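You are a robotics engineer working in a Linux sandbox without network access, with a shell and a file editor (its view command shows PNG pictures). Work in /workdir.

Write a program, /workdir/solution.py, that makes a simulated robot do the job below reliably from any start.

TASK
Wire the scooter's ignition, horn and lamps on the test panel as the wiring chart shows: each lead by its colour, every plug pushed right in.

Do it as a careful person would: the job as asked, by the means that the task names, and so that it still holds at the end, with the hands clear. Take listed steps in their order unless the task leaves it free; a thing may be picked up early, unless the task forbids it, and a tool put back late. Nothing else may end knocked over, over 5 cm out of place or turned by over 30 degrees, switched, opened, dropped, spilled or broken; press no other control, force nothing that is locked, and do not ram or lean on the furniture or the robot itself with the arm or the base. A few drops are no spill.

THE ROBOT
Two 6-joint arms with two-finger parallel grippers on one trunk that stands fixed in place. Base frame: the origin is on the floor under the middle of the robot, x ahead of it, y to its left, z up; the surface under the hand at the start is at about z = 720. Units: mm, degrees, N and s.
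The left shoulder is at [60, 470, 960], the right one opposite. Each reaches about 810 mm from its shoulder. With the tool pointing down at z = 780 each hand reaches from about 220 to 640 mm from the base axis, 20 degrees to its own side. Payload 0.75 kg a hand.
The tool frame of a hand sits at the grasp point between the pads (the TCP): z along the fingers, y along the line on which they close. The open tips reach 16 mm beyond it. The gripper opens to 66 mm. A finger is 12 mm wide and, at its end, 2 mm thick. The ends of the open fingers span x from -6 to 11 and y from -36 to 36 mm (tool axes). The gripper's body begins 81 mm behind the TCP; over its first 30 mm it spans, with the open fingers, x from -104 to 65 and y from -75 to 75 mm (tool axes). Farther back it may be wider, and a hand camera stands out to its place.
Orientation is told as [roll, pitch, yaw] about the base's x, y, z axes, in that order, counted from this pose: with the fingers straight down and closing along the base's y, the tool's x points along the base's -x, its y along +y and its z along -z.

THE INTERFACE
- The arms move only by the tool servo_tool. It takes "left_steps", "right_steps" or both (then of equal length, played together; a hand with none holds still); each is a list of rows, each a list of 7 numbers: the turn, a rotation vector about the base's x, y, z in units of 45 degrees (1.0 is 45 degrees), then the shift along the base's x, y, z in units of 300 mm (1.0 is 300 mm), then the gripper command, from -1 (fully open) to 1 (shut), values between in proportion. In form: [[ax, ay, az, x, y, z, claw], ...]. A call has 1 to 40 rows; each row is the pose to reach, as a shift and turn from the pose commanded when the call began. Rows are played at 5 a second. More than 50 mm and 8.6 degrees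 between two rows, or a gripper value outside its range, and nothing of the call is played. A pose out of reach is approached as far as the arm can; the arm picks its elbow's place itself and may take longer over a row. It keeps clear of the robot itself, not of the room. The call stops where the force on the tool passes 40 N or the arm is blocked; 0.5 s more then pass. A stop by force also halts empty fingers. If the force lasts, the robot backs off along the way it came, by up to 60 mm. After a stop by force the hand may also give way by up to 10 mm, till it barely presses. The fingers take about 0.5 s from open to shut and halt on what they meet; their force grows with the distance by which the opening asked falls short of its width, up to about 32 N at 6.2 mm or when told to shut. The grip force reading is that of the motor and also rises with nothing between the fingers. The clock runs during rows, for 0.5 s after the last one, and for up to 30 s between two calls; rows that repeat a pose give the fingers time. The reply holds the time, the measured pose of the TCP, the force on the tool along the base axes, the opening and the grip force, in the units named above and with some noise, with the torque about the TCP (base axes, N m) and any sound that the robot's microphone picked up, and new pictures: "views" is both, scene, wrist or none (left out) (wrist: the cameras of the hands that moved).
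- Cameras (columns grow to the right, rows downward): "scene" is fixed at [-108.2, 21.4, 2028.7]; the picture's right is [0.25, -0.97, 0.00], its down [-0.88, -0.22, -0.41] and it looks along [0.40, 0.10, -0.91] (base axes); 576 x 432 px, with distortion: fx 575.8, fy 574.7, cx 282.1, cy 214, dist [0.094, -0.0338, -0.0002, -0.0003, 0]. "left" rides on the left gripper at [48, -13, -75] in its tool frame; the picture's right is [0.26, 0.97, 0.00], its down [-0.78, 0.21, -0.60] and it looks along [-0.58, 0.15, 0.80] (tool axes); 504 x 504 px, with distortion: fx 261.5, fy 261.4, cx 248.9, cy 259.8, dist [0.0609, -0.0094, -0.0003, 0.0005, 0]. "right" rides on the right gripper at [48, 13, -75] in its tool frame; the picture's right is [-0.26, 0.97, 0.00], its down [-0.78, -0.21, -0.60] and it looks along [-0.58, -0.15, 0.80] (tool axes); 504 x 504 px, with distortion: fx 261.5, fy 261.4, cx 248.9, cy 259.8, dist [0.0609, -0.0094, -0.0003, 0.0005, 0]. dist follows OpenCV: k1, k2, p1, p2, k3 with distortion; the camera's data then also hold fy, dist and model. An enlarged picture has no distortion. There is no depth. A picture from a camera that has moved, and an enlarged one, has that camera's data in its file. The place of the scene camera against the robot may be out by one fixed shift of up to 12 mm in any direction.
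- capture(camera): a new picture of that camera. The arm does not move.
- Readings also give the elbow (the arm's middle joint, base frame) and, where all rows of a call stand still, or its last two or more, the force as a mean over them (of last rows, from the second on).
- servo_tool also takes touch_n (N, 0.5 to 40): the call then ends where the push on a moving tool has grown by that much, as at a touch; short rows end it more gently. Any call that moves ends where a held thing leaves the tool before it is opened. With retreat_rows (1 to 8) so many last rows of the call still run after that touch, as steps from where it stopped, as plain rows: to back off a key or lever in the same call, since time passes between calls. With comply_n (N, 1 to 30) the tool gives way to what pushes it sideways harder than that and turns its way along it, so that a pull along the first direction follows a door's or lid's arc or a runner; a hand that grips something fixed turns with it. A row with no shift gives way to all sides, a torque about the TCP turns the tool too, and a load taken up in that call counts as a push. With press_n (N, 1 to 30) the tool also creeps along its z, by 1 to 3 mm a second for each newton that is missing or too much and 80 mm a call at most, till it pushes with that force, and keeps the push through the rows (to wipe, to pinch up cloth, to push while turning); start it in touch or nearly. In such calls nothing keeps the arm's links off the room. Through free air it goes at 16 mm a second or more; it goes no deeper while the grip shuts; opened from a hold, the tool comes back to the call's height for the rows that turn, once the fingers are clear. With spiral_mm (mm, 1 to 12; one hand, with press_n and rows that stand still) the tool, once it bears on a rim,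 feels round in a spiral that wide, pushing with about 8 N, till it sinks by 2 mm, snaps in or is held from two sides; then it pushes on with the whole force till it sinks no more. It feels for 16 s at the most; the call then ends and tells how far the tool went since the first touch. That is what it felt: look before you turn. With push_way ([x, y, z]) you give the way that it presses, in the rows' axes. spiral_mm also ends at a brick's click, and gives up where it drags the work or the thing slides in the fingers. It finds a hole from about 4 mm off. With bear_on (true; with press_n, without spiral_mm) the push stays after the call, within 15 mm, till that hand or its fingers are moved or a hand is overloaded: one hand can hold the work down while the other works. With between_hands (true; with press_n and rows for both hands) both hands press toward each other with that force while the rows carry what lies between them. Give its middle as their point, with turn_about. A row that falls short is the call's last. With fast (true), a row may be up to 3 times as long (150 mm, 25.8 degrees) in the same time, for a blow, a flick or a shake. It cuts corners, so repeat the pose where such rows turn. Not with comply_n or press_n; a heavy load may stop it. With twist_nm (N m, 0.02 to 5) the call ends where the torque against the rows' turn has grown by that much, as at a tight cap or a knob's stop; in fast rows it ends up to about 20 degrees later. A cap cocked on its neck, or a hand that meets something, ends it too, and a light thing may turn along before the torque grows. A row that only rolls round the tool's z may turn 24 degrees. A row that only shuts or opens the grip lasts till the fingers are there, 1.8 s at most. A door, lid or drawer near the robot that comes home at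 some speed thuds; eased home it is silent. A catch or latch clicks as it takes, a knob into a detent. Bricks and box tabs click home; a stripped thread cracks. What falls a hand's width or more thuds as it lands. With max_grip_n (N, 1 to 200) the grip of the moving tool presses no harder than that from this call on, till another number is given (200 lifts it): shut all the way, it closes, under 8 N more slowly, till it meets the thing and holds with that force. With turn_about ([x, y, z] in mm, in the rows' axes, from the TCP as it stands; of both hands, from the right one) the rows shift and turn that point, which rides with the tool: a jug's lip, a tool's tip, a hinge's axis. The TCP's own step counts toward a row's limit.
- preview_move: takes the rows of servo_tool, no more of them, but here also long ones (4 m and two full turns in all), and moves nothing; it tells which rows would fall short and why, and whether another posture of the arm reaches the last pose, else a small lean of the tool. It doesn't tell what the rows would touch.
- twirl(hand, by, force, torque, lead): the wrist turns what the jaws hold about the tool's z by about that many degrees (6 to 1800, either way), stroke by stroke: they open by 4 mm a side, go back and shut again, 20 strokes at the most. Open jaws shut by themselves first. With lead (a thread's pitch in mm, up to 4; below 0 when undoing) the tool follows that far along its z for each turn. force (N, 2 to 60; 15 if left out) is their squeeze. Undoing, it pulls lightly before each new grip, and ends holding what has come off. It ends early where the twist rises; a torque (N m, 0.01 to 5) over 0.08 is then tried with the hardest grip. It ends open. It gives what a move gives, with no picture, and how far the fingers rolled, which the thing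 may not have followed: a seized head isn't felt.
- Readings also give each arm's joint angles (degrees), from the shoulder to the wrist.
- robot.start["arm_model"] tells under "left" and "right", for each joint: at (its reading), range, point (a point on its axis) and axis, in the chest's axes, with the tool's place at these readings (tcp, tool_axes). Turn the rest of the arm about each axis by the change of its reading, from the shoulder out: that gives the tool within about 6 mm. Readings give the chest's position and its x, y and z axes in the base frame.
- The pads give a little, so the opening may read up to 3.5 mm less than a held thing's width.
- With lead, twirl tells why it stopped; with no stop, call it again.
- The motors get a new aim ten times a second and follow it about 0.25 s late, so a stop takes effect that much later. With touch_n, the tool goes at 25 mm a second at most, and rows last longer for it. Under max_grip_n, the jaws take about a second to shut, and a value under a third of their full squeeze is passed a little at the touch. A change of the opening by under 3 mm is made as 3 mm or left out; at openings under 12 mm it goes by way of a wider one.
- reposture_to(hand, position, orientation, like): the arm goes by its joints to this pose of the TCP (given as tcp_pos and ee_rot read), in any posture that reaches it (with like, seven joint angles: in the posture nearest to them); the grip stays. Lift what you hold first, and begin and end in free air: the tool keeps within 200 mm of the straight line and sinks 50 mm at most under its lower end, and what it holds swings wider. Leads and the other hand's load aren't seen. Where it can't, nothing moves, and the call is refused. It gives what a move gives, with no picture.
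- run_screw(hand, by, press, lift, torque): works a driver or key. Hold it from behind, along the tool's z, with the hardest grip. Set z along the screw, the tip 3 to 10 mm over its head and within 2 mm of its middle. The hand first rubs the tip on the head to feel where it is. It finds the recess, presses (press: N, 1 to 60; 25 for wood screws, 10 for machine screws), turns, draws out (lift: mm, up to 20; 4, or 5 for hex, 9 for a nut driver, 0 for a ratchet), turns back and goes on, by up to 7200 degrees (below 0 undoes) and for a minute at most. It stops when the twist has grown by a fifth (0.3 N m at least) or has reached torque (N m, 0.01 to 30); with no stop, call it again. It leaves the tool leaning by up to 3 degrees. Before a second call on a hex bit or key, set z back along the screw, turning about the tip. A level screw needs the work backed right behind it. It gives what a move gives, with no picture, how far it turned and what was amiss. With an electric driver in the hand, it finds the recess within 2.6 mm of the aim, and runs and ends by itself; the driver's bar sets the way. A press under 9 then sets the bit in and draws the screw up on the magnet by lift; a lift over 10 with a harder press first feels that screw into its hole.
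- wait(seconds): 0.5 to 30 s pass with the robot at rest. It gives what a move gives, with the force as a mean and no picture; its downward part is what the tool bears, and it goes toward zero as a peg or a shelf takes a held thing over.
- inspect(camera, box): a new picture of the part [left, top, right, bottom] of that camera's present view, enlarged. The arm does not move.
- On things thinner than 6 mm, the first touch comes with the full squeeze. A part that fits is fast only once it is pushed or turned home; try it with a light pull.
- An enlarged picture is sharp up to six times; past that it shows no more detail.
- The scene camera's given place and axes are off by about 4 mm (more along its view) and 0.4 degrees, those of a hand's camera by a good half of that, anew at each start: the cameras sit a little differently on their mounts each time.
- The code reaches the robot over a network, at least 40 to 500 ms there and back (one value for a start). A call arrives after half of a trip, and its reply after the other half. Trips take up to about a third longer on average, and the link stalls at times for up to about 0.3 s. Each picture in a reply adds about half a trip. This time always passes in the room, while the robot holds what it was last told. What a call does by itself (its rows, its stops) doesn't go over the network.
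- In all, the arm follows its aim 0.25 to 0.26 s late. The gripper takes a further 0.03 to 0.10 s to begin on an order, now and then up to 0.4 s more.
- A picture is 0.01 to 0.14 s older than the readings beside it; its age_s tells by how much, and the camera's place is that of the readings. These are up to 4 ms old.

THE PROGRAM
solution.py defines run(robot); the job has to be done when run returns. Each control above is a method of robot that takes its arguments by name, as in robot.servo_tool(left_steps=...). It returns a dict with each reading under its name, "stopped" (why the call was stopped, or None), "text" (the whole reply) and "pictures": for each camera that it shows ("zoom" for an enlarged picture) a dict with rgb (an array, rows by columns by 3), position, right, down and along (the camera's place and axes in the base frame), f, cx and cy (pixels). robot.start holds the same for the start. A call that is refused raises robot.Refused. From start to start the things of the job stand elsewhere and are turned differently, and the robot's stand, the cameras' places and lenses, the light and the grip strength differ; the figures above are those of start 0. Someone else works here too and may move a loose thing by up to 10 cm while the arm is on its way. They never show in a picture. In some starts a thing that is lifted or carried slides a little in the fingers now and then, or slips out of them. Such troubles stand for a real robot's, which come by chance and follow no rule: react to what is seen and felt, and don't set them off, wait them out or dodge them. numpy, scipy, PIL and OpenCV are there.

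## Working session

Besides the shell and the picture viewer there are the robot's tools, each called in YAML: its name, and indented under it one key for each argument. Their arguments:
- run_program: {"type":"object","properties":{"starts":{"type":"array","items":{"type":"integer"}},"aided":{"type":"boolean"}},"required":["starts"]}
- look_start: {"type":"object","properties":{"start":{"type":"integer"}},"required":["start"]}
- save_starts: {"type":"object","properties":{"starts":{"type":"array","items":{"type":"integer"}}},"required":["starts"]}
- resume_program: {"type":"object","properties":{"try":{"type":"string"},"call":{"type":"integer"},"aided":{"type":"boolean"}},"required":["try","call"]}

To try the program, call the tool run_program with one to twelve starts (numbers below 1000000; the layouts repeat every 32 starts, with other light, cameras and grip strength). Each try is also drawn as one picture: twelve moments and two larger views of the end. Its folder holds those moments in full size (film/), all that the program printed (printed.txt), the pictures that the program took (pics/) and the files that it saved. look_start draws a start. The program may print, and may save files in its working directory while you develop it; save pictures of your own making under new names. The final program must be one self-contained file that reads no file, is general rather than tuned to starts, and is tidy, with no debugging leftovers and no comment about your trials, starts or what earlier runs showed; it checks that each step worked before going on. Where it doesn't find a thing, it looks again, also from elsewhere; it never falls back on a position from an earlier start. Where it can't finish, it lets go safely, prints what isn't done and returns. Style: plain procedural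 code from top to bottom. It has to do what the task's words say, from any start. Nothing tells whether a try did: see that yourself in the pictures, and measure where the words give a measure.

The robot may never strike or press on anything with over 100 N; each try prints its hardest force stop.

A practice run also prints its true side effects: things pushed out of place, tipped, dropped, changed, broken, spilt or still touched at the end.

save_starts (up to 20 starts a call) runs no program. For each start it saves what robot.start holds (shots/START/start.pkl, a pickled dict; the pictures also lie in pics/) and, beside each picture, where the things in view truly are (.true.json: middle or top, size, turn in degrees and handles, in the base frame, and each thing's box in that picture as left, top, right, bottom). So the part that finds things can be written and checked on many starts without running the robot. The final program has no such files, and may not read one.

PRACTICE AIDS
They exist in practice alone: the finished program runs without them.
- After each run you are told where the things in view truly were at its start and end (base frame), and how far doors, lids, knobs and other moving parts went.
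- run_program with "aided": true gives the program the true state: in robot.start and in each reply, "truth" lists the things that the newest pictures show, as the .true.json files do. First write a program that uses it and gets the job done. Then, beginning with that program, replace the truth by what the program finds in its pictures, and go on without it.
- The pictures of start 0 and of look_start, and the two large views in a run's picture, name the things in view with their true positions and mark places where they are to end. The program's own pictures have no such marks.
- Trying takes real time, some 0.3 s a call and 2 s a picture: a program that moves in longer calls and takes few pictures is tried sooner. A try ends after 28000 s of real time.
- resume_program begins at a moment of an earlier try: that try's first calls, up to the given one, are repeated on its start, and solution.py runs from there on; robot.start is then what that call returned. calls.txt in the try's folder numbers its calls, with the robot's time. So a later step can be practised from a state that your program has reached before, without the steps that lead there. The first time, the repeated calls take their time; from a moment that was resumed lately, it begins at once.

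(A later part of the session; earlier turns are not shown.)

```bash
cd /workdir && cat core.py
```

```text
import cv2
import numpy as np
from scipy.ndimage import gaussian_filter1d
from scipy.spatial.transform import Rotation

# ---------------------------------------------------------------- geometry

inv, norm = np.linalg.inv, np.linalg.norm
UP = np.array([0.0, 0.0, 1.0])


def unit(v):
    return np.asarray(v, float) / max(norm(v), 1e-9)


def wrap(angle):
    return (angle + 180) % 360 - 180


def turn(vector):
    """Rotation matrix of a rotation vector in degrees."""
    return cv2.Rodrigues(np.radians(np.array(vector, float)))[0]


def zyz(a, b, c=0.0):
    return turn([0, 0, a]) @ turn([0, b, 0]) @ turn([0, 0, c])


def frame(R=np.eye(3), p=(0, 0, 0)):
    T = np.eye(4)
    T[:3, :3], T[:3, 3] = R, p
    return T


def nudge(v):
    return frame(turn(v[:3]), v[3:6])


def twist(T):
    return np.r_[Rotation.from_matrix(T[:3, :3]).as_rotvec(degrees=True), T[:3, 3]]


def apply(T, points):
    return np.asarray(points, float) @ T[:3, :3].T + T[:3, 3]


def attitude(heading, tilt):
    """Tool axes with the fingers swung from straight down toward a heading; the camera is below them if tilt > 0."""
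    return zyz(heading, 180 - tilt)


# ---------------------------------------------------------------- arm model

SIDE = {'left': -1, 'right': 1}
UPPER_ARM, FOREARM, HAND, CRANK = 305.94, 300.0, 200.0, 11.31
LIMITS = np.array([[-170, -100, 30, -160, 8, -163], [170, 67, 170, 160, 115, 163]], float)
SOFTNESS = np.array([0.5, 0.23, 0.235, 0.68, 0.46, 0.8])  # degrees per N m
state = {}


def forward(hand, q):
    forearm = zyz(q[0], q[1] + q[2])
    R = forearm @ zyz(*q[3:])
    wrist = state[hand]['shoulder'] + UPPER_ARM * zyz(q[0], q[1] + CRANK)[:, 2] + FOREARM * forearm[:, 2]
    return frame(R, wrist + HAND * R[:, 2])


def inverse(hand, T):
    """Elbow-up joint angles for a tool pose in the base frame, clipped to the arm's length."""
    w = T[:3, 3] - HAND * T[:3, 2] - state[hand]['shoulder']
    d = np.clip(norm(w), 20, UPPER_ARM + FOREARM - 0.01)
    lean = np.degrees(np.arctan2(np.hypot(w[0], w[1]), w[2]))
    upper = lean - np.degrees(np.arccos((UPPER_ARM ** 2 + d * d - FOREARM ** 2) / (2 * UPPER_ARM * d)))
    fore = lean + np.degrees(np.arccos((FOREARM ** 2 + d * d - UPPER_ARM ** 2) / (2 * FOREARM * d)))
    waist = np.degrees(np.arctan2(w[1], w[0]))
    W = zyz(waist, fore).T @ T[:3, :3]
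    wrist = np.degrees([np.arctan2(W[1, 2], W[0, 2]), np.arccos(np.clip(W[2, 2], -1, 1)), np.arctan2(W[2, 1], -W[2, 0])])
    return np.r_[waist, upper - CRANK, fore - upper + CRANK, wrist]


def gravity_load(q):
    """Rough torque of the arm's own weight on each joint, in N m."""
    upper, fore = zyz(q[0], q[1] + CRANK), zyz(q[0], q[1] + q[2])
    tool = fore @ zyz(*q[3:])
    wrist = 0.95 * (90 * tool[:, 2] - 8 * tool[:, 0])
    elbow = wrist + 1.36 * FOREARM * fore[:, 2]
    shoulder = elbow + 2.24 * UPPER_ARM * upper[:, 2]
    axes = [UP, upper[:, 1], upper[:, 1], fore[:, 2], fore @ zyz(q[3], 0)[:, 1], tool[:, 2]]
    return np.array([m[0] * a[1] - m[1] * a[0] for m, a in zip([shoulder, shoulder, elbow, wrist, wrist, wrist], axes)]) * 9.81e-3


# The calibration vector holds the panel's pose, then for each arm: joint offsets, joint sag per N m,
# the error of the arm's foot, that of the camera's mount, and a remainder that only holds near the last look.
ARM_SPREAD = np.r_[[2.0] * 6, 0.001, 0.15, 0.2, 0.6, 0.6, 0.3, [0.15] * 3, [1.0] * 3, [0.3] * 3, [2.0] * 3, [0.15] * 3, [0.7] * 3]
OFFSET, SAG, FOOT, MOUNT, REST = (slice(6 * i, 6 * i + 6) for i in range(5))


def arm_part(hand):
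    return slice(6, 36) if hand == 'left' else slice(36, 66)


def nearness(hand, q):
    return np.exp(-np.abs(q - state[hand]['seen_at']).max() / 25)


def true_tool(hand, q, x=None):
    """Where the tool really is over the panel when the joints read q."""
    x = state['x'] if x is None else x
    arm = x[arm_part(hand)]
    foot = frame(p=state[hand]['shoulder'])
    T = foot @ nudge(arm[FOOT]) @ inv(foot) @ forward(hand, q + arm[OFFSET] + arm[SAG] * gravity_load(q))
    return inv(nudge(x[:6])) @ T @ nudge(arm[REST] * nearness(hand, q))


def tool_camera(hand, x=None):
    x = state['x'] if x is None else x
    return state[hand]['mount'] @ nudge(x[arm_part(hand)][MOUNT])


def joints_for(hand, T):
    """The joint readings at which the tool really is at T."""
    aim = nudge(state['x'][:6]) @ T
    for _ in range(3):
        q = inverse(hand, aim)
        aim = forward(hand, q) @ inv(true_tool(hand, q)) @ T
    return inverse(hand, aim)


def tool(hand):
    return true_tool(hand, state[hand]['q'])


def jacobian(function, x, steps):
    base = function(x)
    return np.stack([(function(x + np.eye(len(x))[i] * s) - base) / s if s else 0 * base for i, s in enumerate(steps)], 1)


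def calibrate(hand, residual):
    """Kalman update of the calibration; residual(x) is in units of its own noise."""
    x0, P = state['x'], state['P']
    steps = np.zeros(len(x0))
    steps[:6] = steps[arm_part(hand)] = 0.01
    x = x0
    for _ in range(3):
        A = jacobian(residual, x, steps)
        gain = P @ A.T @ inv(A @ P @ A.T + np.eye(len(A)))
        x, before = x0 - gain @ (residual(x) - A @ (x - x0)), x
        if np.abs(x - before).max() < 0.5:
            break
    keep = np.eye(len(x)) - gain @ A
    state['x'], state['P'] = x, keep @ P @ keep.T + gain @ gain.T


# ---------------------------------------------------------------- motion

def take_readings(reply):
    state['reply'] = reply
    state['snaps'] += 'snap' in reply.get('text', '')
    for hand in SIDE:
        R = Rotation.from_euler('xyz', reply[hand + '_ee_rot'], degrees=True).as_matrix() @ attitude(0, 0)
        arm = state[hand]
        arm['q'] = inverse(hand, frame(R, reply[hand + '_tcp_pos']))
        arm['gap'] = reply[hand + '_finger_gap']
        arm['force'] = np.array(reply[hand + '_ft_force'], float)


def play(hand, aims, start, **options):
    """Send joint aims as rows, counted from the aim that the arm now holds."""
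    claw = float(np.clip(1 - state[hand]['opening'] / 33, -1, 1))
    poses = [forward(hand, start)]
    for a, b in zip([start] + aims, aims):
        for n in range(1, 200):
            part = [forward(hand, a + (b - a) * i / n) for i in range(n + 1)]
            steps = np.array([twist(inv(before) @ after) for before, after in zip(part, part[1:])])
            if norm(steps[:, :3], axis=1).max() < 7.5 and norm(steps[:, 3:], axis=1).max() < 42:
                break
        poses += part[1:]
    for first in range(0, len(poses) - 1, 40):
        origin = poses[first]
        rows = [[*map(float, twist(T @ inv(origin))[:3] / 45), *map(float, (T[:3, 3] - origin[:3, 3]) / 300), claw]
                for T in poses[first + 1:first + 41]]
        take_readings(state['robot'].servo_tool(**{hand + '_steps': rows}, **options))
        if state['reply']['stopped']:
            note(hand, 'STOP', state[hand]['force'], state['reply']['stopped'][:100])  # DEBUG
            return False
    return True


def friction_band(load):
    """How far each joint's aim must lead before the joint moves, in degrees."""
    return np.array([0.1, 0.15, 0.1, 0.1, 0.1, 0.05]) + np.array([0, 0.075, 0.03, 0, 0, 0]) * np.abs(load)


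def follow(hand, path, hold=0, **options):
    """Run through joint readings, leading each joint by about the width of its friction band."""
    arm = state[hand]
    start, slack = arm['q'], arm['slack']
    band = friction_band(gravity_load(path[-1]))
    aims, lead, before = [], slack, start
    for q in path:
        lead = np.where(np.abs(q - before) > 0.025, band * np.sign(q - before), lead)
        aims.append(q + lead)
        before = q
    done = play(hand, aims + aims[-1:] * hold, start + slack, **options)
    arm['slack'] = np.where(np.abs(arm['q'] - start) > 1.0, lead, np.clip(aims[-1] - arm['q'], -band, band))
    return done


def settle(hand, T, tolerance=0.5, tries=4):
    """Correct by the readings until the tool is at T."""
    for _ in range(tries):
        miss = twist(inv(T) @ tool(hand))
        if norm(miss[3:]) < tolerance and norm(miss[:3]) < 0.7 + tolerance / 3:
            return True
        follow(hand, [joints_for(hand, T)], hold=1)
    return False


def line(hand, start, end, step):
    """Joint readings along a straight move of the tool."""
    change = twist(end @ inv(start))[:3]
    n = int(max(norm(end[:3, 3] - start[:3, 3]) / step, norm(change) / 6)) + 1
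    return [joints_for(hand, frame(turn(change * s) @ start[:3, :3], start[:3, 3] + (end[:3, 3] - start[:3, 3]) * s))
            for s in np.arange(1, n + 1) / n]


def glide(hand, T, step=20, hold=1, **options):
    return follow(hand, line(hand, tool(hand), T, step), hold, **options)


def bring_to(hand, q, place, point=(0, 0, 0)):
    """The same wrist angles, with the other joints changed to put a point of the tool at a place."""
    def miss(v):
        return apply(true_tool(hand, np.r_[v, q[3:]]), point) - place

    v = q[:3]
    for _ in range(4):
        A = jacobian(miss, v, [0.01] * 3)
        v = np.maximum(v - inv(A.T @ A + 0.05 * np.eye(3)) @ A.T @ miss(v), [-180, -180, 20])
    return np.r_[v, q[3:]]


def yielding(hand, q, point, force):
    """How far the joints' aims must lie beyond q for a point of the tool to push down with this force."""
    A = jacobian(lambda v: apply(true_tool(hand, v), point), q, [0.01] * 6)
    torque = np.degrees(A.T @ force) / 1000
    return SOFTNESS * torque + friction_band(gravity_load(q) - torque) * [0, 0.8, 0, 0, 0, 0]


def set_opening(hand, opening, rows=2, **options):
    state[hand]['opening'] = opening
    q = state[hand]['q']
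    play(hand, [q] * rows, q, **options)


def start_up(robot):
    state['robot'], state['snaps'] = robot, 0
    for hand in SIDE:
        shoulder = np.array(robot.start['arm_model'][hand]['point'][1]) + np.round(robot.start['chest position'])
        state[hand] = dict(shoulder=shoulder, opening=66.0, plug=None, slack=np.zeros(6), seen_at=np.zeros(6))
        right, along = unit([-0.256 * SIDE[hand], 0.9667, 0]), unit([-0.5768, -0.1528 * SIDE[hand], 0.8025])
        state[hand]['mount'] = frame(np.c_[right, np.cross(along, right), along], [47.7, 12.65 * SIDE[hand], -75.25])
    take_readings(robot.start)
```

```bash
cd /workdir && cat panel.py
```

```text
# ---------------------------------------------------------------- the panel
# Places on the panel are counted from its middle at the level of the sockets: x away from the robot, y to the left.

# Socket: x, y and the type size of the word printed in front of it.
SOCKETS = {
    'MAGNETO IGN': (1, 162, 11.6), 'MAGNETO LIGHT': (1, 122, 11.35), 'COIL IGN': (1, 62, 11.6),
    'COIL STOP': (1, 22, 10.05), 'HORN HORN': (1, -50, 9.2), 'HEADLAMP HEAD': (1, -140, 9.7),
    'SWITCH IN': (-67, 115, 12.65), 'SWITCH STOP': (-67, 75, 10.05), 'SWITCH HORN': (-67, 35, 9.2),
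    'SWITCH HEAD': (-67, -5, 9.7), 'SWITCH TAIL': (-67, -45, 12.7), 'TAIL LAMP TAIL': (-67, -115, 12.7)}
CAPTIONS = {
    'MAGNETO': (-28, 141.9, 11.35), 'COIL': (-28, 42, 14.1), 'HORN': (-28, -50, 11.35),
    'HEADLAMP': (-28, -140, 11.7), 'SWITCH': (-95, 35, 12.7), 'TAIL LAMP': (-95, -135, 14.1)}
PLATE_HALF, PLATE_Z, BOARD_Z, SOCKET_HEIGHT = (105, 195), -20.0, -36.0, 768.0

# Letter: advance and pen strokes, in hundredths of the type size.
GLYPHS = {
    'A': (72, "11 6 33 63 39 63 61 6, 22 23 50 23"),
    'C': (72, "62 51 53 61 39 64 19 56 12 35 19 13 39 5 54 9 63 19"),
    'D': (72, "14 6 14 63 38 63 56 54 61 35 56 15 38 6 14 6"),
    'E': (67, "56 63 14 63 14 6 57 6, 14 35 53 35"),
    'G': (78, "64 52 54 62 39 64 19 56 12 35 19 13 39 5 54 7 65 13 65 31 46 31"),
    'H': (72, "14 6 14 63, 58 6 58 63, 14 35 58 35"),
    'I': (28, "14 6 14 63"),
    'L': (61, "14 63 14 6 52 6"),
    'M': (83, "13 6 13 63 21 63 42 6 62 63 70 63 70 6"),
    'N': (72, "13 6 13 63 17 63 55 6 59 6 59 63"),
    'O': (78, "39 5 19 13 12 35 19 56 39 64 59 56 66 35 59 13 39 5"),
    'P': (67, "14 6 14 63 42 63 56 55 56 38 42 30 14 30"),
    'R': (72, "14 6 14 63 45 63 59 56 59 40 45 32 14 32, 42 32 59 6"),
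    'S': (67, "54 54 45 63 33 64 20 62 13 51 20 40 46 32 56 20 48 8 33 5 19 8 11 17"),
    'T': (61, "7 63 54 63, 30 63 30 6"),
    'W': (94, "9 63 26 6 47 63 68 6 85 63"),
    ' ': (28, "")}


def lettering(word, x, y, size):
    lines, pen = [], 0
    for before, letter in zip(' ' + word, word):
        pen -= {'TA': 7, 'TO': 2}.get(before + letter, 0)
        advance, strokes = GLYPHS[letter]
        lines += [np.array(s.split(), float).reshape(-1, 2) + [pen, 0] for s in strokes.split(',') if s]
        pen += advance
    return [np.c_[x - 0.07 + (s[:, 1] - 34.5) * size / 100, y - (s[:, 0] - pen / 2) * size / 100] for s in lines]


def draw_mark(centre, half, lines, width):
    n = np.round((np.array(half) + 4) * 12).astype(int)
    ink = np.zeros(2 * n + 1, np.uint8)
    points = [np.round(((s - centre[:2]) * 12 + n)[:, ::-1] * 16).astype(np.int32) for s in lines]
    cv2.polylines(ink, points, False, 255, round(width * 12), cv2.LINE_AA, 4)
    return dict(centre=np.array(centre, float), half=np.array(half), ink=ink.astype(np.float32))


def draw_marks():
    """The socket rings and pieces of the printed words: the landmarks by which a camera finds its place."""
    angles = np.radians(np.arange(0, 361, 15))
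    ring = 2.55 * np.c_[np.cos(angles), np.sin(angles)]
    marks = [draw_mark((x, y, 0), (5, 5), [ring + [x, y]], 0.85) for x, y, _ in SOCKETS.values()]
    words = [(name.split()[-1], x - 14, y, size, 0) for name, (x, y, size) in SOCKETS.items()]
    for word, x, y, size, z in words + [(name, *place, PLATE_Z) for name, place in CAPTIONS.items()]:
        lines = lettering(word, x, y, size)
        across = np.vstack(lines)[:, 1]
        cuts = np.linspace(across.min() - 2.5, across.max() + 2.5, max(1, round((np.ptp(across) + 5) / 17)) + 1)
        marks += [draw_mark((x, (a + b) / 2, z), (0.345 * size + 1, (b - a) / 2), lines, 0.13 * size) for a, b in zip(cuts, cuts[1:])]
    return marks


# ---------------------------------------------------------------- pictures

def camera_frame(pic):
    u, _, vt = np.linalg.svd(np.array([pic['right'], pic['down'], pic['along']], float).T)
    return frame(u @ vt, pic['position'])


def pixels(pic, points, T=None):
    T = pic['T'] if T is None else T
    c = (np.asarray(points, float) - T[:3, 3]) @ T[:3, :3]
    return c[..., :2] / np.maximum(c[..., 2:], 1.0) * pic['f'] + [pic['cx'], pic['cy']]


def flatten(pic, image, centre, half, k, T=None):
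    """A level patch as if seen from straight above, k pixels to the mm; rows run along x, columns along y."""
    n = np.round(np.array(half) * k).astype(int)
    K = np.array([[pic['f'], 0, pic['cx']], [0, pic['f'], pic['cy']], [0, 0, 1]])
    plane = np.array([[0, 1 / k, centre[0] - n[0] / k], [1 / k, 0, centre[1] - n[1] / k], [0, 0, centre[2]], [0, 0, 1]])
    H = K @ inv(pic['T'] if T is None else T)[:3] @ plane
    patch = cv2.warpPerspective(image, H, (2 * n[1] + 1, 2 * n[0] + 1), flags=cv2.INTER_LINEAR | cv2.WARP_INVERSE_MAP)
    patch[H[2, 0] * np.arange(2 * n[1] + 1) + H[2, 1] * np.arange(2 * n[0] + 1)[:, None] + H[2, 2] < 1] = 0
    return patch


def peak(score):
    """Offset of the best match from the middle of a score map, and its score."""
    i, j = np.unravel_index(np.argmax(score), score.shape)
    if not (0 < i < score.shape[0] - 1 and 0 < j < score.shape[1] - 1):
        return np.zeros(2), 0.0
    s = score[i - 1:i + 2, j - 1:j + 2].astype(float)
    mixed = (s[2, 2] + s[0, 0] - s[0, 2] - s[2, 0]) / 4
    curve = np.array([[s[0, 1] + s[2, 1] - 2 * s[1, 1], mixed], [mixed, s[1, 0] + s[1, 2] - 2 * s[1, 1]]])
    step = -np.linalg.pinv(curve) @ [(s[2, 1] - s[0, 1]) / 2, (s[1, 2] - s[1, 0]) / 2]
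    return np.array([i, j]) + step.clip(-1, 1) - np.array(score.shape) // 2, s[1, 1]


def match_mark(pic, grey, T, mark, reach, k):
    """Scores of a landmark at all places within reach of where it is expected; None if it cannot be in view."""
    uv = pixels(pic, mark['centre'] + np.array([[0, 0, 0], [1, 0, 0], [0, 1, 0]]), T)
    J = (uv[1:] - uv[0]).T
    scale = np.linalg.svd(J, compute_uv=False)
    margin = (reach - 5) * scale[0]
    if (mark['centre'] - T[:3, 3]) @ T[:3, 2] < 30 or scale[1] < 0.45:
        return None
    if np.any(uv[0] < -margin) or np.any(uv[0] > np.array(grey.shape[::-1]) + margin):
        return None
    blur = inv(J.T @ J) + np.eye(2) * (0.5 if reach > 8 else 0.15) ** 2
    grid = np.stack(np.mgrid[-3 * k:3 * k + 1, -3 * k:3 * k + 1], -1) / k
    kernel = np.exp(-0.5 * np.einsum('abi,ij,abj->ab', grid, inv(blur), grid))
    skip, middle, n = 12 // k, np.array(mark['ink'].shape) // 2, np.round(mark['half'] * k).astype(int)
    ink = cv2.GaussianBlur(mark['ink'], (0, 0), 4 / k)[middle[0] % skip::skip, middle[1] % skip::skip]
    low, high = middle // skip - n, middle // skip + n + 1
    template = cv2.filter2D(ink, -1, kernel)[low[0]:high[0], low[1]:high[1]]
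    patch = flatten(pic, grey, mark['centre'], (n + round(reach * k)) / k, k, T)
    return np.nan_to_num(cv2.matchTemplate(patch, template, cv2.TM_CCOEFF_NORMED)).clip(-1, 1)


def sight_marks(pic, grey, T, reach):
    """Landmarks found in a picture: their places on the panel, and their pixels."""
    k = 2 if reach > 8 else 3 if reach > 3 else 6
    maps = [(mark['centre'], match_mark(pic, grey, T, mark, reach, k)) for mark in state['marks']]
    maps = [(centre, score) for centre, score in maps if score is not None]
    shift = np.zeros(2)
    if reach > 8 and maps:
        votes = sum(cv2.dilate((score - 0.5).clip(0) ** 2, np.ones((13, 13))) for _, score in maps)
        i, j = np.unravel_index(np.argmax(cv2.GaussianBlur(votes, (0, 0), 2)), votes.shape)
        maps = [(centre, np.pad(score, 14)[i:i + 29, j:j + 29]) for centre, score in maps]
        shift = (np.array([i, j]) - np.array(votes.shape) // 2) / k
    found = [(centre, *peak(score)) for centre, score in maps]
    found = [(centre, centre + np.r_[shift + offset / k, 0]) for centre, offset, best in found if best > (0.6 if reach > 3 else 0.75)]
    found = np.reshape(found, (-1, 2, 3))
    return found[:, 0], pixels(pic, found[:, 1], T)


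def locate(pic, spread, reach):
    """Fit the camera's pose to the landmarks. Gives the pose, the root of its weight and the count of landmarks that agree."""
    grey = pic['rgb'].astype(np.float32).mean(2)
    prior = np.linalg.cholesky(inv(spread)).T
    v = np.zeros(6)
    for r in [reach] + [r for r in (7, 3, 1.5) if r < reach]:
        places, uv = sight_marks(pic, grey, pic['T'] @ nudge(v), r)
        if len(places) < 2:
            return None, None, 0
        noise = np.hypot(0.25, 0.08 * pic['f'] / norm(places - pic['T'][:3, 3], axis=1))[:, None]

        def misses(v):
            return ((pixels(pic, places, pic['T'] @ nudge(v)) - uv) / noise).ravel()

        for tolerance in np.repeat([40, 12, 4] if r >= 3 else [4, 2.5], 3):
            distance = norm(misses(v).reshape(-1, 2), axis=1)
            weight = np.repeat(1 / np.sqrt(1 + (distance / tolerance) ** 4), 2)
            A = jacobian(misses, v, [0.01] * 6) * weight[:, None]
            v = v - np.linalg.lstsq(np.vstack([A, prior]), np.r_[weight * misses(v), prior @ v], rcond=None)[0]
    u, s, vt = np.linalg.svd(A, full_matrices=False)
    pull = -u.T @ (weight * misses(v))
    return pic['T'] @ nudge(v), (s[:, None] * vt, pull), int((distance < 3).sum())


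def look(hand, box=(0, 0, 504, 504), need=3):
    """Take a picture with a hand's camera, and correct the calibration by the landmarks in it."""
    pic = dict(state['robot'].inspect(camera=hand, box=[int(b) for b in box])['pictures']['zoom'], hand=hand)
    arm = state[hand]
    q = arm['q'] = inverse(hand, camera_frame(pic) @ inv(arm['mount']))
    rest = np.arange(len(state['x']))[arm_part(hand)][REST]
    fade = np.ones(len(state['x']))
    fade[rest] = min(nearness(hand, q), 0.98)
    state['x'], state['P'] = state['x'] * fade, state['P'] * np.outer(fade, fade)
    state['P'][rest, rest] += (1 - fade[rest] ** 2) * ARM_SPREAD[REST] ** 2
    state['P'][:6, :6] += np.diag([0, 0, 0.02, 0.15, 0.15, 0]) ** 2
    arm['seen_at'] = q

    def camera(x):
        return true_tool(hand, q, x) @ tool_camera(hand, x)

    pic['T'] = camera(state['x'])
    A = jacobian(lambda x: twist(inv(pic['T']) @ camera(x)), state['x'], [0.01] * len(state['x']))
    spread = A @ state['P'] @ A.T
    doubt = np.sqrt(np.trace(spread[:3, :3])) * np.radians(1) * (pic['T'][2, 3] + 100) + np.sqrt(np.trace(spread[3:, 3:]))
    reach = float(np.clip(2 * doubt + 3, 6, 70))
    T, weight, pic['marks'] = locate(pic, spread * 4, reach)
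    if pic['marks'] >= (need if reach < 15 else 6 if reach < 35 else 10):
        calibrate(hand, lambda x: weight[0] @ twist(inv(T) @ camera(x)) - weight[1])
        pic['T'] = camera(state['x'])
    else:
        pic['marks'] = 0
    return pic


def panel_from_afar():
    """The rough place of the blue-grey panel in the scene camera's picture, in the base frame."""
    pic = state['robot'].inspect(camera='scene', box=[0, 0, 576, 432])['pictures']['zoom']
    rgb = cv2.GaussianBlur(pic['rgb'].astype(np.float32), (0, 0), 1)
    blue = np.clip((rgb[..., 2] + rgb[..., 1] - 2 * rgb[..., 0]) / (rgb.sum(2) + 60), -0.1, 0.1)
    centre, k = np.array([500, 0, SOCKET_HEIGHT + PLATE_Z]), 0.25
    plan = flatten(pic, blue, centre, (500, 700), k, camera_frame(pic))
    grid = np.stack(np.mgrid[-40:41, -62:63], -1) / k
    best = (-1, None)
    for yaw in range(-20, 21, 4):
        inside = np.all(np.abs(grid @ turn([0, 0, yaw])[:2, :2]) < PLATE_HALF, -1)
        offset, score = peak(cv2.matchTemplate(plan, inside.astype(np.float32), cv2.TM_CCOEFF_NORMED))
        if score > best[0]:
            best = score, np.r_[0, 0, yaw, centre[:2] + offset / k, SOCKET_HEIGHT]
    return best[1]
```

```bash
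cd /workdir && cat plug.py dev.py e22.py log.sh show.py; nproc
```

```text
# ---------------------------------------------------------------- outlines

def sample(image, uv):
    uv = uv.astype(np.float32).reshape(len(uv), -1, 2)
    return cv2.remap(image, uv, None, cv2.INTER_LINEAR)


def spaced(lines):
    """Points along lines given as (start, end, count), and the lines' directions there."""
    return np.array([(a + (b - a) * s, unit(b - a)) for a, b, n in lines for s in (np.arange(n) + 0.7) / (n + 0.4)]).transpose(1, 0, 2)


def find_edges(pic, points, ways, reach):
    """The strongest edges within reach mm of the given edge points: pixels, normals, strengths and pixels to the mm."""
    uv = pixels(pic, points)
    along = pixels(pic, points + ways) - uv
    along /= norm(along, axis=1)[:, None] + 1e-9
    normal = along[:, ::-1] * [1, -1]
    scale = pic['f'] / norm(points.mean(0) - pic['T'][:3, 3])
    reach = max(reach * scale, 1.2)
    offsets = np.arange(-np.ceil(reach) - 3, np.ceil(reach) + 3.1, 0.5)
    across = uv[:, None] + normal[:, None] * offsets[:, None]
    image = np.sqrt(pic['rgb'].astype(np.float32))
    profile = np.mean([sample(image, across + along[:, None] * s * scale) for s in (-0.6, -0.3, 0, 0.3, 0.6)], 0)
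    slope = norm(gaussian_filter1d(profile, 1.5, axis=1, order=1), axis=2)
    crest = (slope[:, 1:-1] >= slope[:, 2:]) & (slope[:, 1:-1] > slope[:, :-2])
    i = (np.sqrt(slope[:, 1:-1]) * crest * np.exp(-0.7 * (offsets[1:-1] / reach) ** 2)).argmax(1) + 1
    a, b, c = (slope[np.arange(len(i)), i + k] for k in (-1, 0, 1))
    shift = offsets[i] + np.clip(0.25 * (a - c) / (a - 2 * b + c - 1e-9), -0.5, 0.5)
    return uv + normal * shift[:, None], normal, b, scale


def fit_outline(pics, outline, P, spread, reaches):
    """Fit a thing's pose to its edges in the pictures. Gives the pose and the share of its edges that were met."""
    v, prior = np.zeros(6), 1 / np.array(spread, float)
    for reach in reaches:
        pose, seen = P @ nudge(v), []
        for pic in pics:
            points, ways = outline(apply(inv(pose), pic['T'][:3, 3]))
            seen.append((pic, points, *find_edges(pic, apply(pose, points), ways @ pose[:3, :3].T, reach)))

        def misses(v):
            return np.concatenate([((pixels(pic, apply(P @ nudge(v), points)) - uv) * normal).sum(1) / np.hypot(0.3, 0.06 * scale)
                                   for pic, points, uv, normal, _, scale in seen])

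        clear = np.clip(np.concatenate([s[4] for s in seen]) / 0.2 - 0.3, 0, 1)
        for tolerance in np.array([5, 3, 2]) * max(reach, 0.6):
            weight = clear / np.sqrt(1 + (misses(v) / tolerance) ** 4)
            A = np.vstack([jacobian(misses, v, [0.01] * 6) * weight[:, None], np.diag(prior)])
            v = v - np.linalg.lstsq(A, np.r_[weight * misses(v), prior * v], rcond=None)[0]
    return P @ nudge(v), float(np.mean(clear / (1 + (misses(v) / 1.6) ** 4)))


def finger_outline(eye):
    corners = np.array([[12.2, 47.2, -6], [8.9, 33.35, 16], [-1.4, 33.25, 16], [-9.3, 35.45, -6]])
    return spaced([(a * [1, s, 1], b * [1, s, 1], n) for s in (-1, 1) for a, b, n in zip(corners, corners[1:], (8, 5, 8))])


def find_fingers(hand, pics):
    """Correct the camera's place on the hand by the open fingertips, which stay dark in all the pictures."""
    dark = np.max([cv2.GaussianBlur(pic['rgb'], (0, 0), 0.6).mean(2) for pic in pics], 0).clip(0, 100).astype(np.float32)
    pic = dict(pics[0], rgb=cv2.merge([dark] * 3), T=state[hand]['mount'])
    points, ways = finger_outline(None)
    outward = np.cross(ways, points - pic['T'][:3, 3]) * np.sign(points[:, 1:2])
    outward /= norm(outward, axis=1)[:, None]
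    shifts = np.mgrid[-8:8.1:0.7, -8:8.1:0.7, -8:8.1:2].reshape(3, -1).T @ pic['T'][:3, :3].T
    outer, inner = (sample(dark, pixels(pic, shifts[:, None] + points + s * outward)) for s in (1, -1))
    start = frame(p=shifts[np.abs((outer - inner).mean(1)).argmax()])
    P, share = fit_outline([pic], finger_outline, start, [0.3] * 3 + [3] * 3, [1, 0.7, 0.5])
    if share > 0.5:
        tip = apply(inv(pic['T']) @ P, FINGERTIP)
        calibrate(hand, lambda x: (apply(inv(tool_camera(hand, x)), FINGERTIP) - tip) / [0.2, 0.2, 0.7])
    note(hand, 'fingers', share, state['x'][arm_part(hand)][:24], state['x'][:6])  # DEBUG


# ---------------------------------------------------------------- plugs
# A plug's frame sits in the middle of its eight-sided body, z toward the pin, x out of one of the flats.

RADIUS, BODY, PIN_TIP, TAIL = 6.5, 12.5, 26.5, 22.5
FINGERTIP = np.array([3.7, 0.0, 16.0])
HUES = {'red': (3, 10, 0.5), 'yellow': (48, 7, 0.6), 'green': (131, 25, 0.35), 'blue': (221, 11, 0.45), 'purple': (284, 25, 0.35)}
HOPS = [s * np.array(hop) for s in (-1, 1) for hop in [(0, 18, 0, 0, 0, 0), (0, 36, 0, 0, 0, 0), (0, 0, 0, 8, 0, 0), (0, 0, 0, 0, 0, 3.5), (0, 0, 0, 0, 0, 7)]]


def colour_map(rgb, colour):
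    """How much each pixel looks like a lead of this colour, from 0 to 1."""
    hue, saturation, value = cv2.split(cv2.cvtColor(cv2.GaussianBlur(rgb, (0, 0), 0.7).astype(np.float32) / 255, cv2.COLOR_RGB2HSV))
    if colour == 'white':
        return np.clip((0.26 - saturation) / 0.08, 0, 1) * np.clip((value - 0.42) / 0.2, 0, 1)
    middle, width, least = HUES[colour]
    return (np.clip((width - np.abs(wrap(hue - middle))) / 4 + 0.5, 0, 1) * np.clip((saturation - least) / 0.15 + 0.5, 0, 1)
            * np.clip((value - 0.1) / 0.08, 0, 1))


def heading_of(v):
    return np.degrees(np.arctan2(v[1], v[0]))


def plug_frame(centre, axis, up=UP):
    side = unit(np.cross(axis, up + np.array([1e-6, 2e-6, 0])))
    return frame(np.c_[np.cross(side, axis), side, axis], centre)


def lying_plug(x, y, z, heading):
    return plug_frame((x, y, z), zyz(heading, 90)[:, 2])


def plug_outline(eye):
    """The edges of a plug that are seen from this place in its frame."""
    flats = np.array([zyz(45 * i, 90)[:, 2] for i in range(8)])
    corners = RADIUS * (flats + np.roll(flats, -1, 0)) / (1 + np.sqrt(0.5))
    facing = flats @ eye - RADIUS > 0.08 * norm(eye)
    end = BODY * UP
    lines = [(corners[i] - end, corners[i] + end, 8) for i in range(8) if facing[i] or facing[i - 7]]
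    lines += [(corners[i - 1] + s * end, corners[i] + s * end, 3) for i in range(8) for s in (-1, 1)
              if facing[i] or (s * eye[2] - BODY > 0.35 * norm(eye) and s > 0)]
    side = unit(np.cross(UP, eye))
    for s, length, wide, narrow in ((-1, TAIL - BODY, 4.4, 2.5), (1, PIN_TIP - BODY - 3, 1.5, 1.5)):
        hidden = max(0, BODY - s * eye[2]) / max(norm(eye[:2]), 1) * RADIUS / length
        if hidden < 0.6:
            for base, top in ((k * wide * side + s * end, k * narrow * side + s * (BODY + length) * UP) for k in (-1, 1)):
                lines.append((base + (top - base) * hidden, top, 3))
            lines += [(PIN_TIP * UP - 0.3 * side, PIN_TIP * UP + 0.3 * side, 2)] * (s > 0)
    return spaced(lines or [(corners[i - 1] - end, corners[i] - end, 3) for i in range(8)])


def plug_likeness(pic, tint, centres, axes):
    """For many poses at once: how much of the plug's shape has the colour, less how much of its surroundings has."""
    inside = [(a, b, 0) for a in (-10, -5, 0, 5, 10) for b in (-5, 0, 5)] + [(-16, 2, 0), (-16, -2, 0), (-20, 0, 0), (-24, 0, 0)]
    outside = [(a, s * b, c) for s in (-1, 1) for a, b, c in
               [(-9, 9.5, 0), (-3, 9.5, 0), (3, 9.5, 0), (9, 9.5, 0), (-16, 6.5, -1), (-21, 5.5, -1), (15, 3.5, 1), (15, 5.5, 1)]]
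    a, b, beyond = np.array(inside + outside, float).T[:, :, None]
    view = centres - pic['T'][:3, 3]
    view /= norm(view, axis=1)[:, None]
    side = np.cross(axes, view)
    side /= norm(side, axis=1)[:, None] + 1e-9
    cap = np.cross(view, side) * RADIUS * np.abs((axes * view).sum(1))[:, None]
    values = sample(tint, pixels(pic, centres[:, None] + a * axes[:, None] + b * side[:, None] + beyond * cap[:, None]))
    return values[:, :len(inside)].mean(1) - values[:, len(inside):].mean(1)


def match_plug(pics, colour, P, spread, sway):
    """The pose near P whose shape fits the colour best. spread: how far its middle may be off (3 x 3); sway: its direction."""
    random = np.random.default_rng(0)
    tints = [cv2.GaussianBlur(colour_map(pic['rgb'], colour), (0, 0), 0.8 * pic['f'] / norm(P[:3, 3] - pic['T'][:3, 3])) for pic in pics]
    guesses = np.r_[P[:3, 3], P[:3, 2]] + np.c_[random.normal(size=(3000, 3)) @ spread, random.normal(size=(3000, 3)) * sway]
    for size in (1.5, 1.0, 0.6, 0.3, 0):
        guesses[:, 3:] /= norm(guesses[:, 3:], axis=1)[:, None]
        scores = np.mean([plug_likeness(pic, tint, guesses[:, :3], guesses[:, 3:]) for pic, tint in zip(pics, tints)], 0)
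        best = guesses[np.argsort(-scores)[:40]]
        guesses = np.repeat(best, 25, 0) + random.normal(size=(1000, 6)) * size * [1, 1, 1, 0.08, 0.08, 0.08]
    middle = best[:8].mean(0)
    return plug_frame(middle[:3], unit(middle[3:]), P[:3, 0]), scores.max()


def fit_plug(pic, P, rounds=3):
    """Fit a plug's edges, starting at P and hopping on from the best fit so far. Gives the pose and the share of edges met."""
    spread = (10, 10, 15, 4, 4, 4)
    best = P, 0
    for hops in [[np.zeros(6)]] + [HOPS] * rounds:
        start = best[0] if best[1] > 0.55 else P
        facing = plug_frame(start[:3, 3], start[:3, 2], pic['T'][:3, 3] - start[:3, 3])
        fits = [fit_outline([pic], plug_outline, facing @ nudge(hop) @ nudge([0, 0, roll, 0, 0, 0]), spread, [2.2, 1.4, 0.8])
                for hop in hops for roll in (-15, 0, 15)]
        fits = [fit for fit in fits if abs(unit(fit[0][:3, 3] - pic['T'][:3, 3]) @ fit[0][:3, 2]) < 0.88]
        fits = [fit_outline([pic], plug_outline, pose, spread, [1.2, 0.7, 0.4]) for pose, _ in sorted(fits, key=lambda fit: -fit[1])[:3]]
        before, best = best[1], max(fits + [best], key=lambda fit: fit[1])
        if best[1] > 0.88 or best[1] < before + 0.01:
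            break
    return best


def search_fingers(pic, colour):
    """The likeliest poses of a plug anywhere between the fingers. The picture's pose and these are in the tool's frame."""
    scale = pic['f'] / norm(FINGERTIP - pic['T'][:3, 3])
    image = cv2.GaussianBlur(np.sqrt(pic['rgb'].astype(np.float32)), (0, 0), 0.35 * scale)
    slopes = [cv2.Sobel(image, -1, *order, scale=scale / 8) for order in ((1, 0), (0, 1))]
    tint = cv2.GaussianBlur(colour_map(pic['rgb'], colour), (0, 0), 0.8 * scale)
    shifts, found = lattice(np.arange(-7, 12, 2), [-0.7, 0, 0.7], np.arange(-22, 16, 0.8)), []
    for angle in range(15, 115, 6):
        P = frame(turn([0, angle, 0]), FINGERTIP)
        points, ways = plug_outline(apply(inv(P), pic['T'][:3, 3]))
        along = pixels(pic, apply(P, points + ways)) - pixels(pic, apply(P, points))
        length = norm(along, axis=1) / scale + 1e-9
        along /= scale * length[:, None]
        du, dv = (sample(slope, pixels(pic, apply(P, shifts[:, None] + points))) for slope in slopes)
        strength = norm(du * along[:, 1:] - dv * along[:, :1], axis=2)
        clear = strength / (strength + norm(du * along[:, :1] + dv * along[:, 1:], axis=2) + 0.4)
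        centres = apply(P, shifts)
        score = (clear - 0.25) @ length / 60 + 0.2 * plug_likeness(pic, tint, centres, np.tile(P[:3, 2], (len(shifts), 1)))
        found.append((score.max(), frame(P[:3, :3], centres[score.argmax()])))
    return [P for _, P in sorted(found, key=lambda fit: -fit[0])[:4]]


def spot_plugs(pic, colour):
    """Rough poses of whatever in the picture may be a plug of this colour, the likeliest first."""
    centre, half = np.array([-45, 0, PLATE_Z]), np.array([200, 480])
    plan = flatten(pic, colour_map(pic['rgb'], colour), centre, half, 1)
    blobs = cv2.GaussianBlur(plan, (0, 0), 4.5) - cv2.GaussianBlur(plan, (0, 0), 13)
    tops = np.argwhere((blobs > 0.2) & (blobs == cv2.dilate(blobs, np.ones((21, 21)))))
    found = []
    for top in sorted(tops, key=lambda top: -blobs[tuple(top)])[:10]:
        place = centre + np.r_[top - half, 0]
        ray = unit(place - pic['T'][:3, 3])
        found.append(match_plug([pic], colour, frame(p=place), 3 * np.eye(3) + 12 * np.outer(ray, ray), (10, 10, 3)))
    return [P for P, score in sorted(found, key=lambda fit: -fit[1]) if score > 0.5]


import pickle
np.set_printoptions(precision=2, suppress=True, linewidth=250)
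count = [0]
def slim():
    return {k: v for k, v in state.items() if k not in ('robot', 'marks', 'reply')}
def fmt(v):
    if isinstance(v, (float, np.floating)): return '%.2f' % v
    if isinstance(v, (tuple, list)): return '(' + ', '.join(fmt(a) for a in v) + ')'
    if isinstance(v, np.ndarray): return '[' + ' '.join(('%.2f' if np.abs(v).max() < 1.01 else '%.1f') % a for a in v.ravel()) + ']'
    return str(v)
def note(hand, what, *values, pic=None, plug=None):
    r = state['reply']; name = ''
    if pic is not None:
        count[0] += 1; name = 'p%03d' % count[0]
        small = dict(pic); small['png'] = cv2.imencode('.png', small.pop('rgb'))[1].tobytes()
        pickle.dump(dict(pic=small, state=slim(), plug=plug, what=what), open(name + '.pkl', 'wb'))
    print('%6.1f' % r['clock'], hand[0], what, name, *[fmt(v) for v in values], '|', *tool(hand)[:3, 3].round().astype(int), 'q', *state[hand]['q'].round().astype(int), 'g', state[hand]['gap'])
def dump(name='state'):
    pickle.dump(slim(), open(name + '.pkl', 'wb')); print('dumped', name, 'at', state['reply']['clock'])
def restore(robot, data):
    import base64, zlib
    state.update(pickle.loads(zlib.decompress(base64.b64decode(data)))); state['robot'] = robot; state.setdefault('snaps', 0); state.setdefault('rests', {}); state.setdefault('drawn', dict.fromkeys(SOCKETS, 0)); state.setdefault('home', {s: True for s in state['seated']}); state['prices'] = {}; state['marks'] = draw_marks(); take_readings(robot.start)
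def scene(centre, half=200):
    pic = state['robot'].inspect(camera='scene', box=[0, 0, 576, 432])['pictures']['zoom'] if 'scenecam' not in state else state['scenecam']
    pic = state['scenecam'] = {k: v for k, v in pic.items() if k != 'rgb'}
    c = apply(nudge(state['x'][:6]), centre)
    u, v = pixels(pic, c, camera_frame(pic)); w = min(half * pic['f'] / norm(c - pic['position']), 288)
    u = np.clip(u, w, 576 - w); v = np.clip(v, .75 * w, 432 - .75 * w)
    note('left', 'scene', pic=state['robot'].inspect(camera='scene', box=[int(u - w), int(v - .75 * w), int(u + w), int(v + .75 * w)])['pictures']['zoom'])


def run(robot):
    restore(robot, DATA)
    for colour, _, place in WIRING[5:]: state['last seen'][colour] = np.array([*place, BOARD_Z])
    withdraw(state['at work'])
    for colour, socket in open_jobs():
        print('RESULT', colour, socket, connect(colour, socket), state['home'].get(socket)); scene((-60, -130, 30), 240); dump(socket.replace(' ', '_'))
    park(state['at work'])
    scene((-20, 0, 30), 300)
#!/bin/bash
# log.sh run [pattern] [width]
grep -E "${2:-RESULT|pushed|lay down|depth|grasp|insertion}" runs/$1/printed.txt | sed -e 's/ it sank and bears again.*/ SANK/' -e 's/the force on the tool passed its limit.*/FORCE/' -e 's/  */ /g' | cut -c1-${3:-130}
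import sys
exec(open('/workdir/lib.py').read())
# usage: show.py rundir cols size n n n-m ...
run,cols,size=sys.argv[1],int(sys.argv[2]),int(sys.argv[3])
ims=[]; ns=[]
for a in sys.argv[4:]:
    if a[0].isdigit():
        b=a.split('-'); ns+=['p%03d'%i for i in range(int(b[0]),int(b[-1])+1)]
    else:
        import re
        ns+=[m.group(1) for m in re.finditer(r' %s (p\d\d\d)'%a, open(f'/workdir/runs/{run}/printed.txt').read())]
for n in ns:
    if not os.path.exists(f'/workdir/runs/{run}/{n}.pkl'): continue
    pic=load(run,n); im=bright(pic['rgb'])
    if pic['plug'] is not None:
        P=pic['plug']; X,_=plug_outline(apply(inv(P),pic['T'][:3,3])); X=np.vstack([X,[[0,0,PIN_TIP]]])
        for u in pixels(pic,apply(P,X)): cv2.circle(im,tuple(np.clip(u+.5,-999,999).astype(int)),1,(255,0,255),-1)
    k=size/im.shape[1]; im=cv2.resize(im,None,fx=k,fy=k,interpolation=cv2.INTER_AREA if k<1 else cv2.INTER_CUBIC)
    cv2.putText(im,n+' '+pic['what'],(3,14),0,0.5,(0,255,255),1); ims.append(im)
sheet(ims,cols)
2
```

```bash
cd /workdir && cat t39.py; sed -n 310,327p job.py; ./log.sh 037_start67 "RESULT|grasp|STOP|rest|options|insertion|wave|short|withdraw" 200 | head -60; ls runs | tail -12
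```

```text
exec(open('/workdir/lib.py').read())
import sys
def note(*a,**k): pass
for s in eval(sys.argv[1]):
    offline(s); state['seated']={k:'red' for k in SOCKETS if 'TAIL' not in k}; state['last seen']={}
    out=' first l%.1f/%d r%.1f/%d'%(*plan_insertion('left',ideal_hold(56),'TAIL LAMP TAIL'),*plan_insertion('right',ideal_hold(56),'TAIL LAMP TAIL'))
    hand='right'; state[hand]['plug']=H=ideal_hold(56)
    state[hand]['q']=joints_for(hand,frame(attitude(90,40),(-70,-263,10)))
    def wave(hand,places,level,*lean):
        global out
        out+=' hang '+''.join('-' if leaning_pose(hand,p,*lean) is None else '+' for p in places)
    hang_out(hand,'x','TAIL LAMP TAIL'); y=state['last seen']['x'][1]
    state['seated']['TAIL LAMP TAIL']='x'
    P=plug_frame((-132,y,-26),unit([-.5,.85,-.2]))
    for hand in SIDE:
        out+=' %s G%.1f I%.1f/%d'%(hand[0],plan_grasp(hand,P,'SWITCH TAIL')[0],*plan_insertion(hand,ideal_hold(53),'SWITCH TAIL'))
    print(s,CENTRES[s],'y=%d'%y,out,flush=True)
def plan_grasp(hand, P, socket):
    """The price and the figures of the best grasp on a plug; one that has to be followed by a second grasp costs more."""
    best = np.inf, None
    regrasp = min(min(insertion_price(hand, angle, socket) for angle in GOOD_ANGLES) + 9, 22)
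    if inverse(hand, nudge(state['x'][:6]) @ frame(attitude(outward(hand, P[:3, 3]), 60), P[:3, 3]))[2] < LIMITS[0, 2]:
        return best
    for angle in GOOD_ANGLES + (75, 90, 105, 120):
        onward = min(insertion_price(hand, angle, socket), regrasp)
        for opening, shallow in ((32, 0), (24, 1.4), (21, 2.9)):
            points = hand_points(opening)
            for lean in sorted([-7, 7, *range(-180, 180, 12)], key=abs):
                G = grasp_pose(P, angle, lean, shallow)
                price = onward + shallow * 1.5 + 4 * (1 + G[2, 2])
                if price < best[0] and G[2, 2] < -0.45:
                    price += awkwardness(hand, G, points)
                    if price < best[0]:
                        best = price, (opening, angle, lean, shallow)
    return best
 850.3 r withdraw 32.00 | -68 -18 61 q 53 42 88 80 35 -106 g 26.2
 856.5 l options ((2.56, right), (3.36, right)) | -94 356 270 q -9 -19 114 4 88 -7 g 65.7
 856.5 r grasp 2.56 (32, 50, 0, 0) [-117.4 -252.1 -27.8] 89.63 | -111 -247 150 q 53 10 106 0 67 1 g 65.9
 875.1 r insertion 1.08 85 | -116 -263 11 q 36 22 137 99 33 35 g 12.7
 909.4 r short 0.08 | -68 -137 40 q 45 31 117 112 34 -140 g 25.8
 909.4 r withdraw 32.00 | -68 -137 40 q 45 31 117 112 34 -140 g 25.8
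RESULT purple TAIL LAMP TAIL True True
 916.6 l options ((8.67, right)) | -94 356 271 q -9 -20 114 4 88 -7 g 65.7
 916.6 r grasp 8.67 (32, 50, -24, 0) [-59.2 -209.8 -22.9] -133.06 | -63 -246 153 q 48 15 97 0 70 2 g 65.7
 928.6 r STOP [1.1 2.0 -0.6] stopped in row 1 (right hand): FORCE
 930.0 r insertion 4.01 90 | -51 -210 19 q 42 46 76 17 81 -22 g 12.7
 956.8 r short -0.42 | -64 -65 40 q 49 39 101 99 35 -126 g 25.8
 956.8 r withdraw 32.00 | -64 -65 40 q 49 39 101 99 35 -126 g 25.8
RESULT purple SWITCH TAIL True True
031_start38
032_start38
033_start49
034_start38
035_start57
035_start65
035_start67
035_start77
035_start81
035_start87
036_start67
037_start67
```

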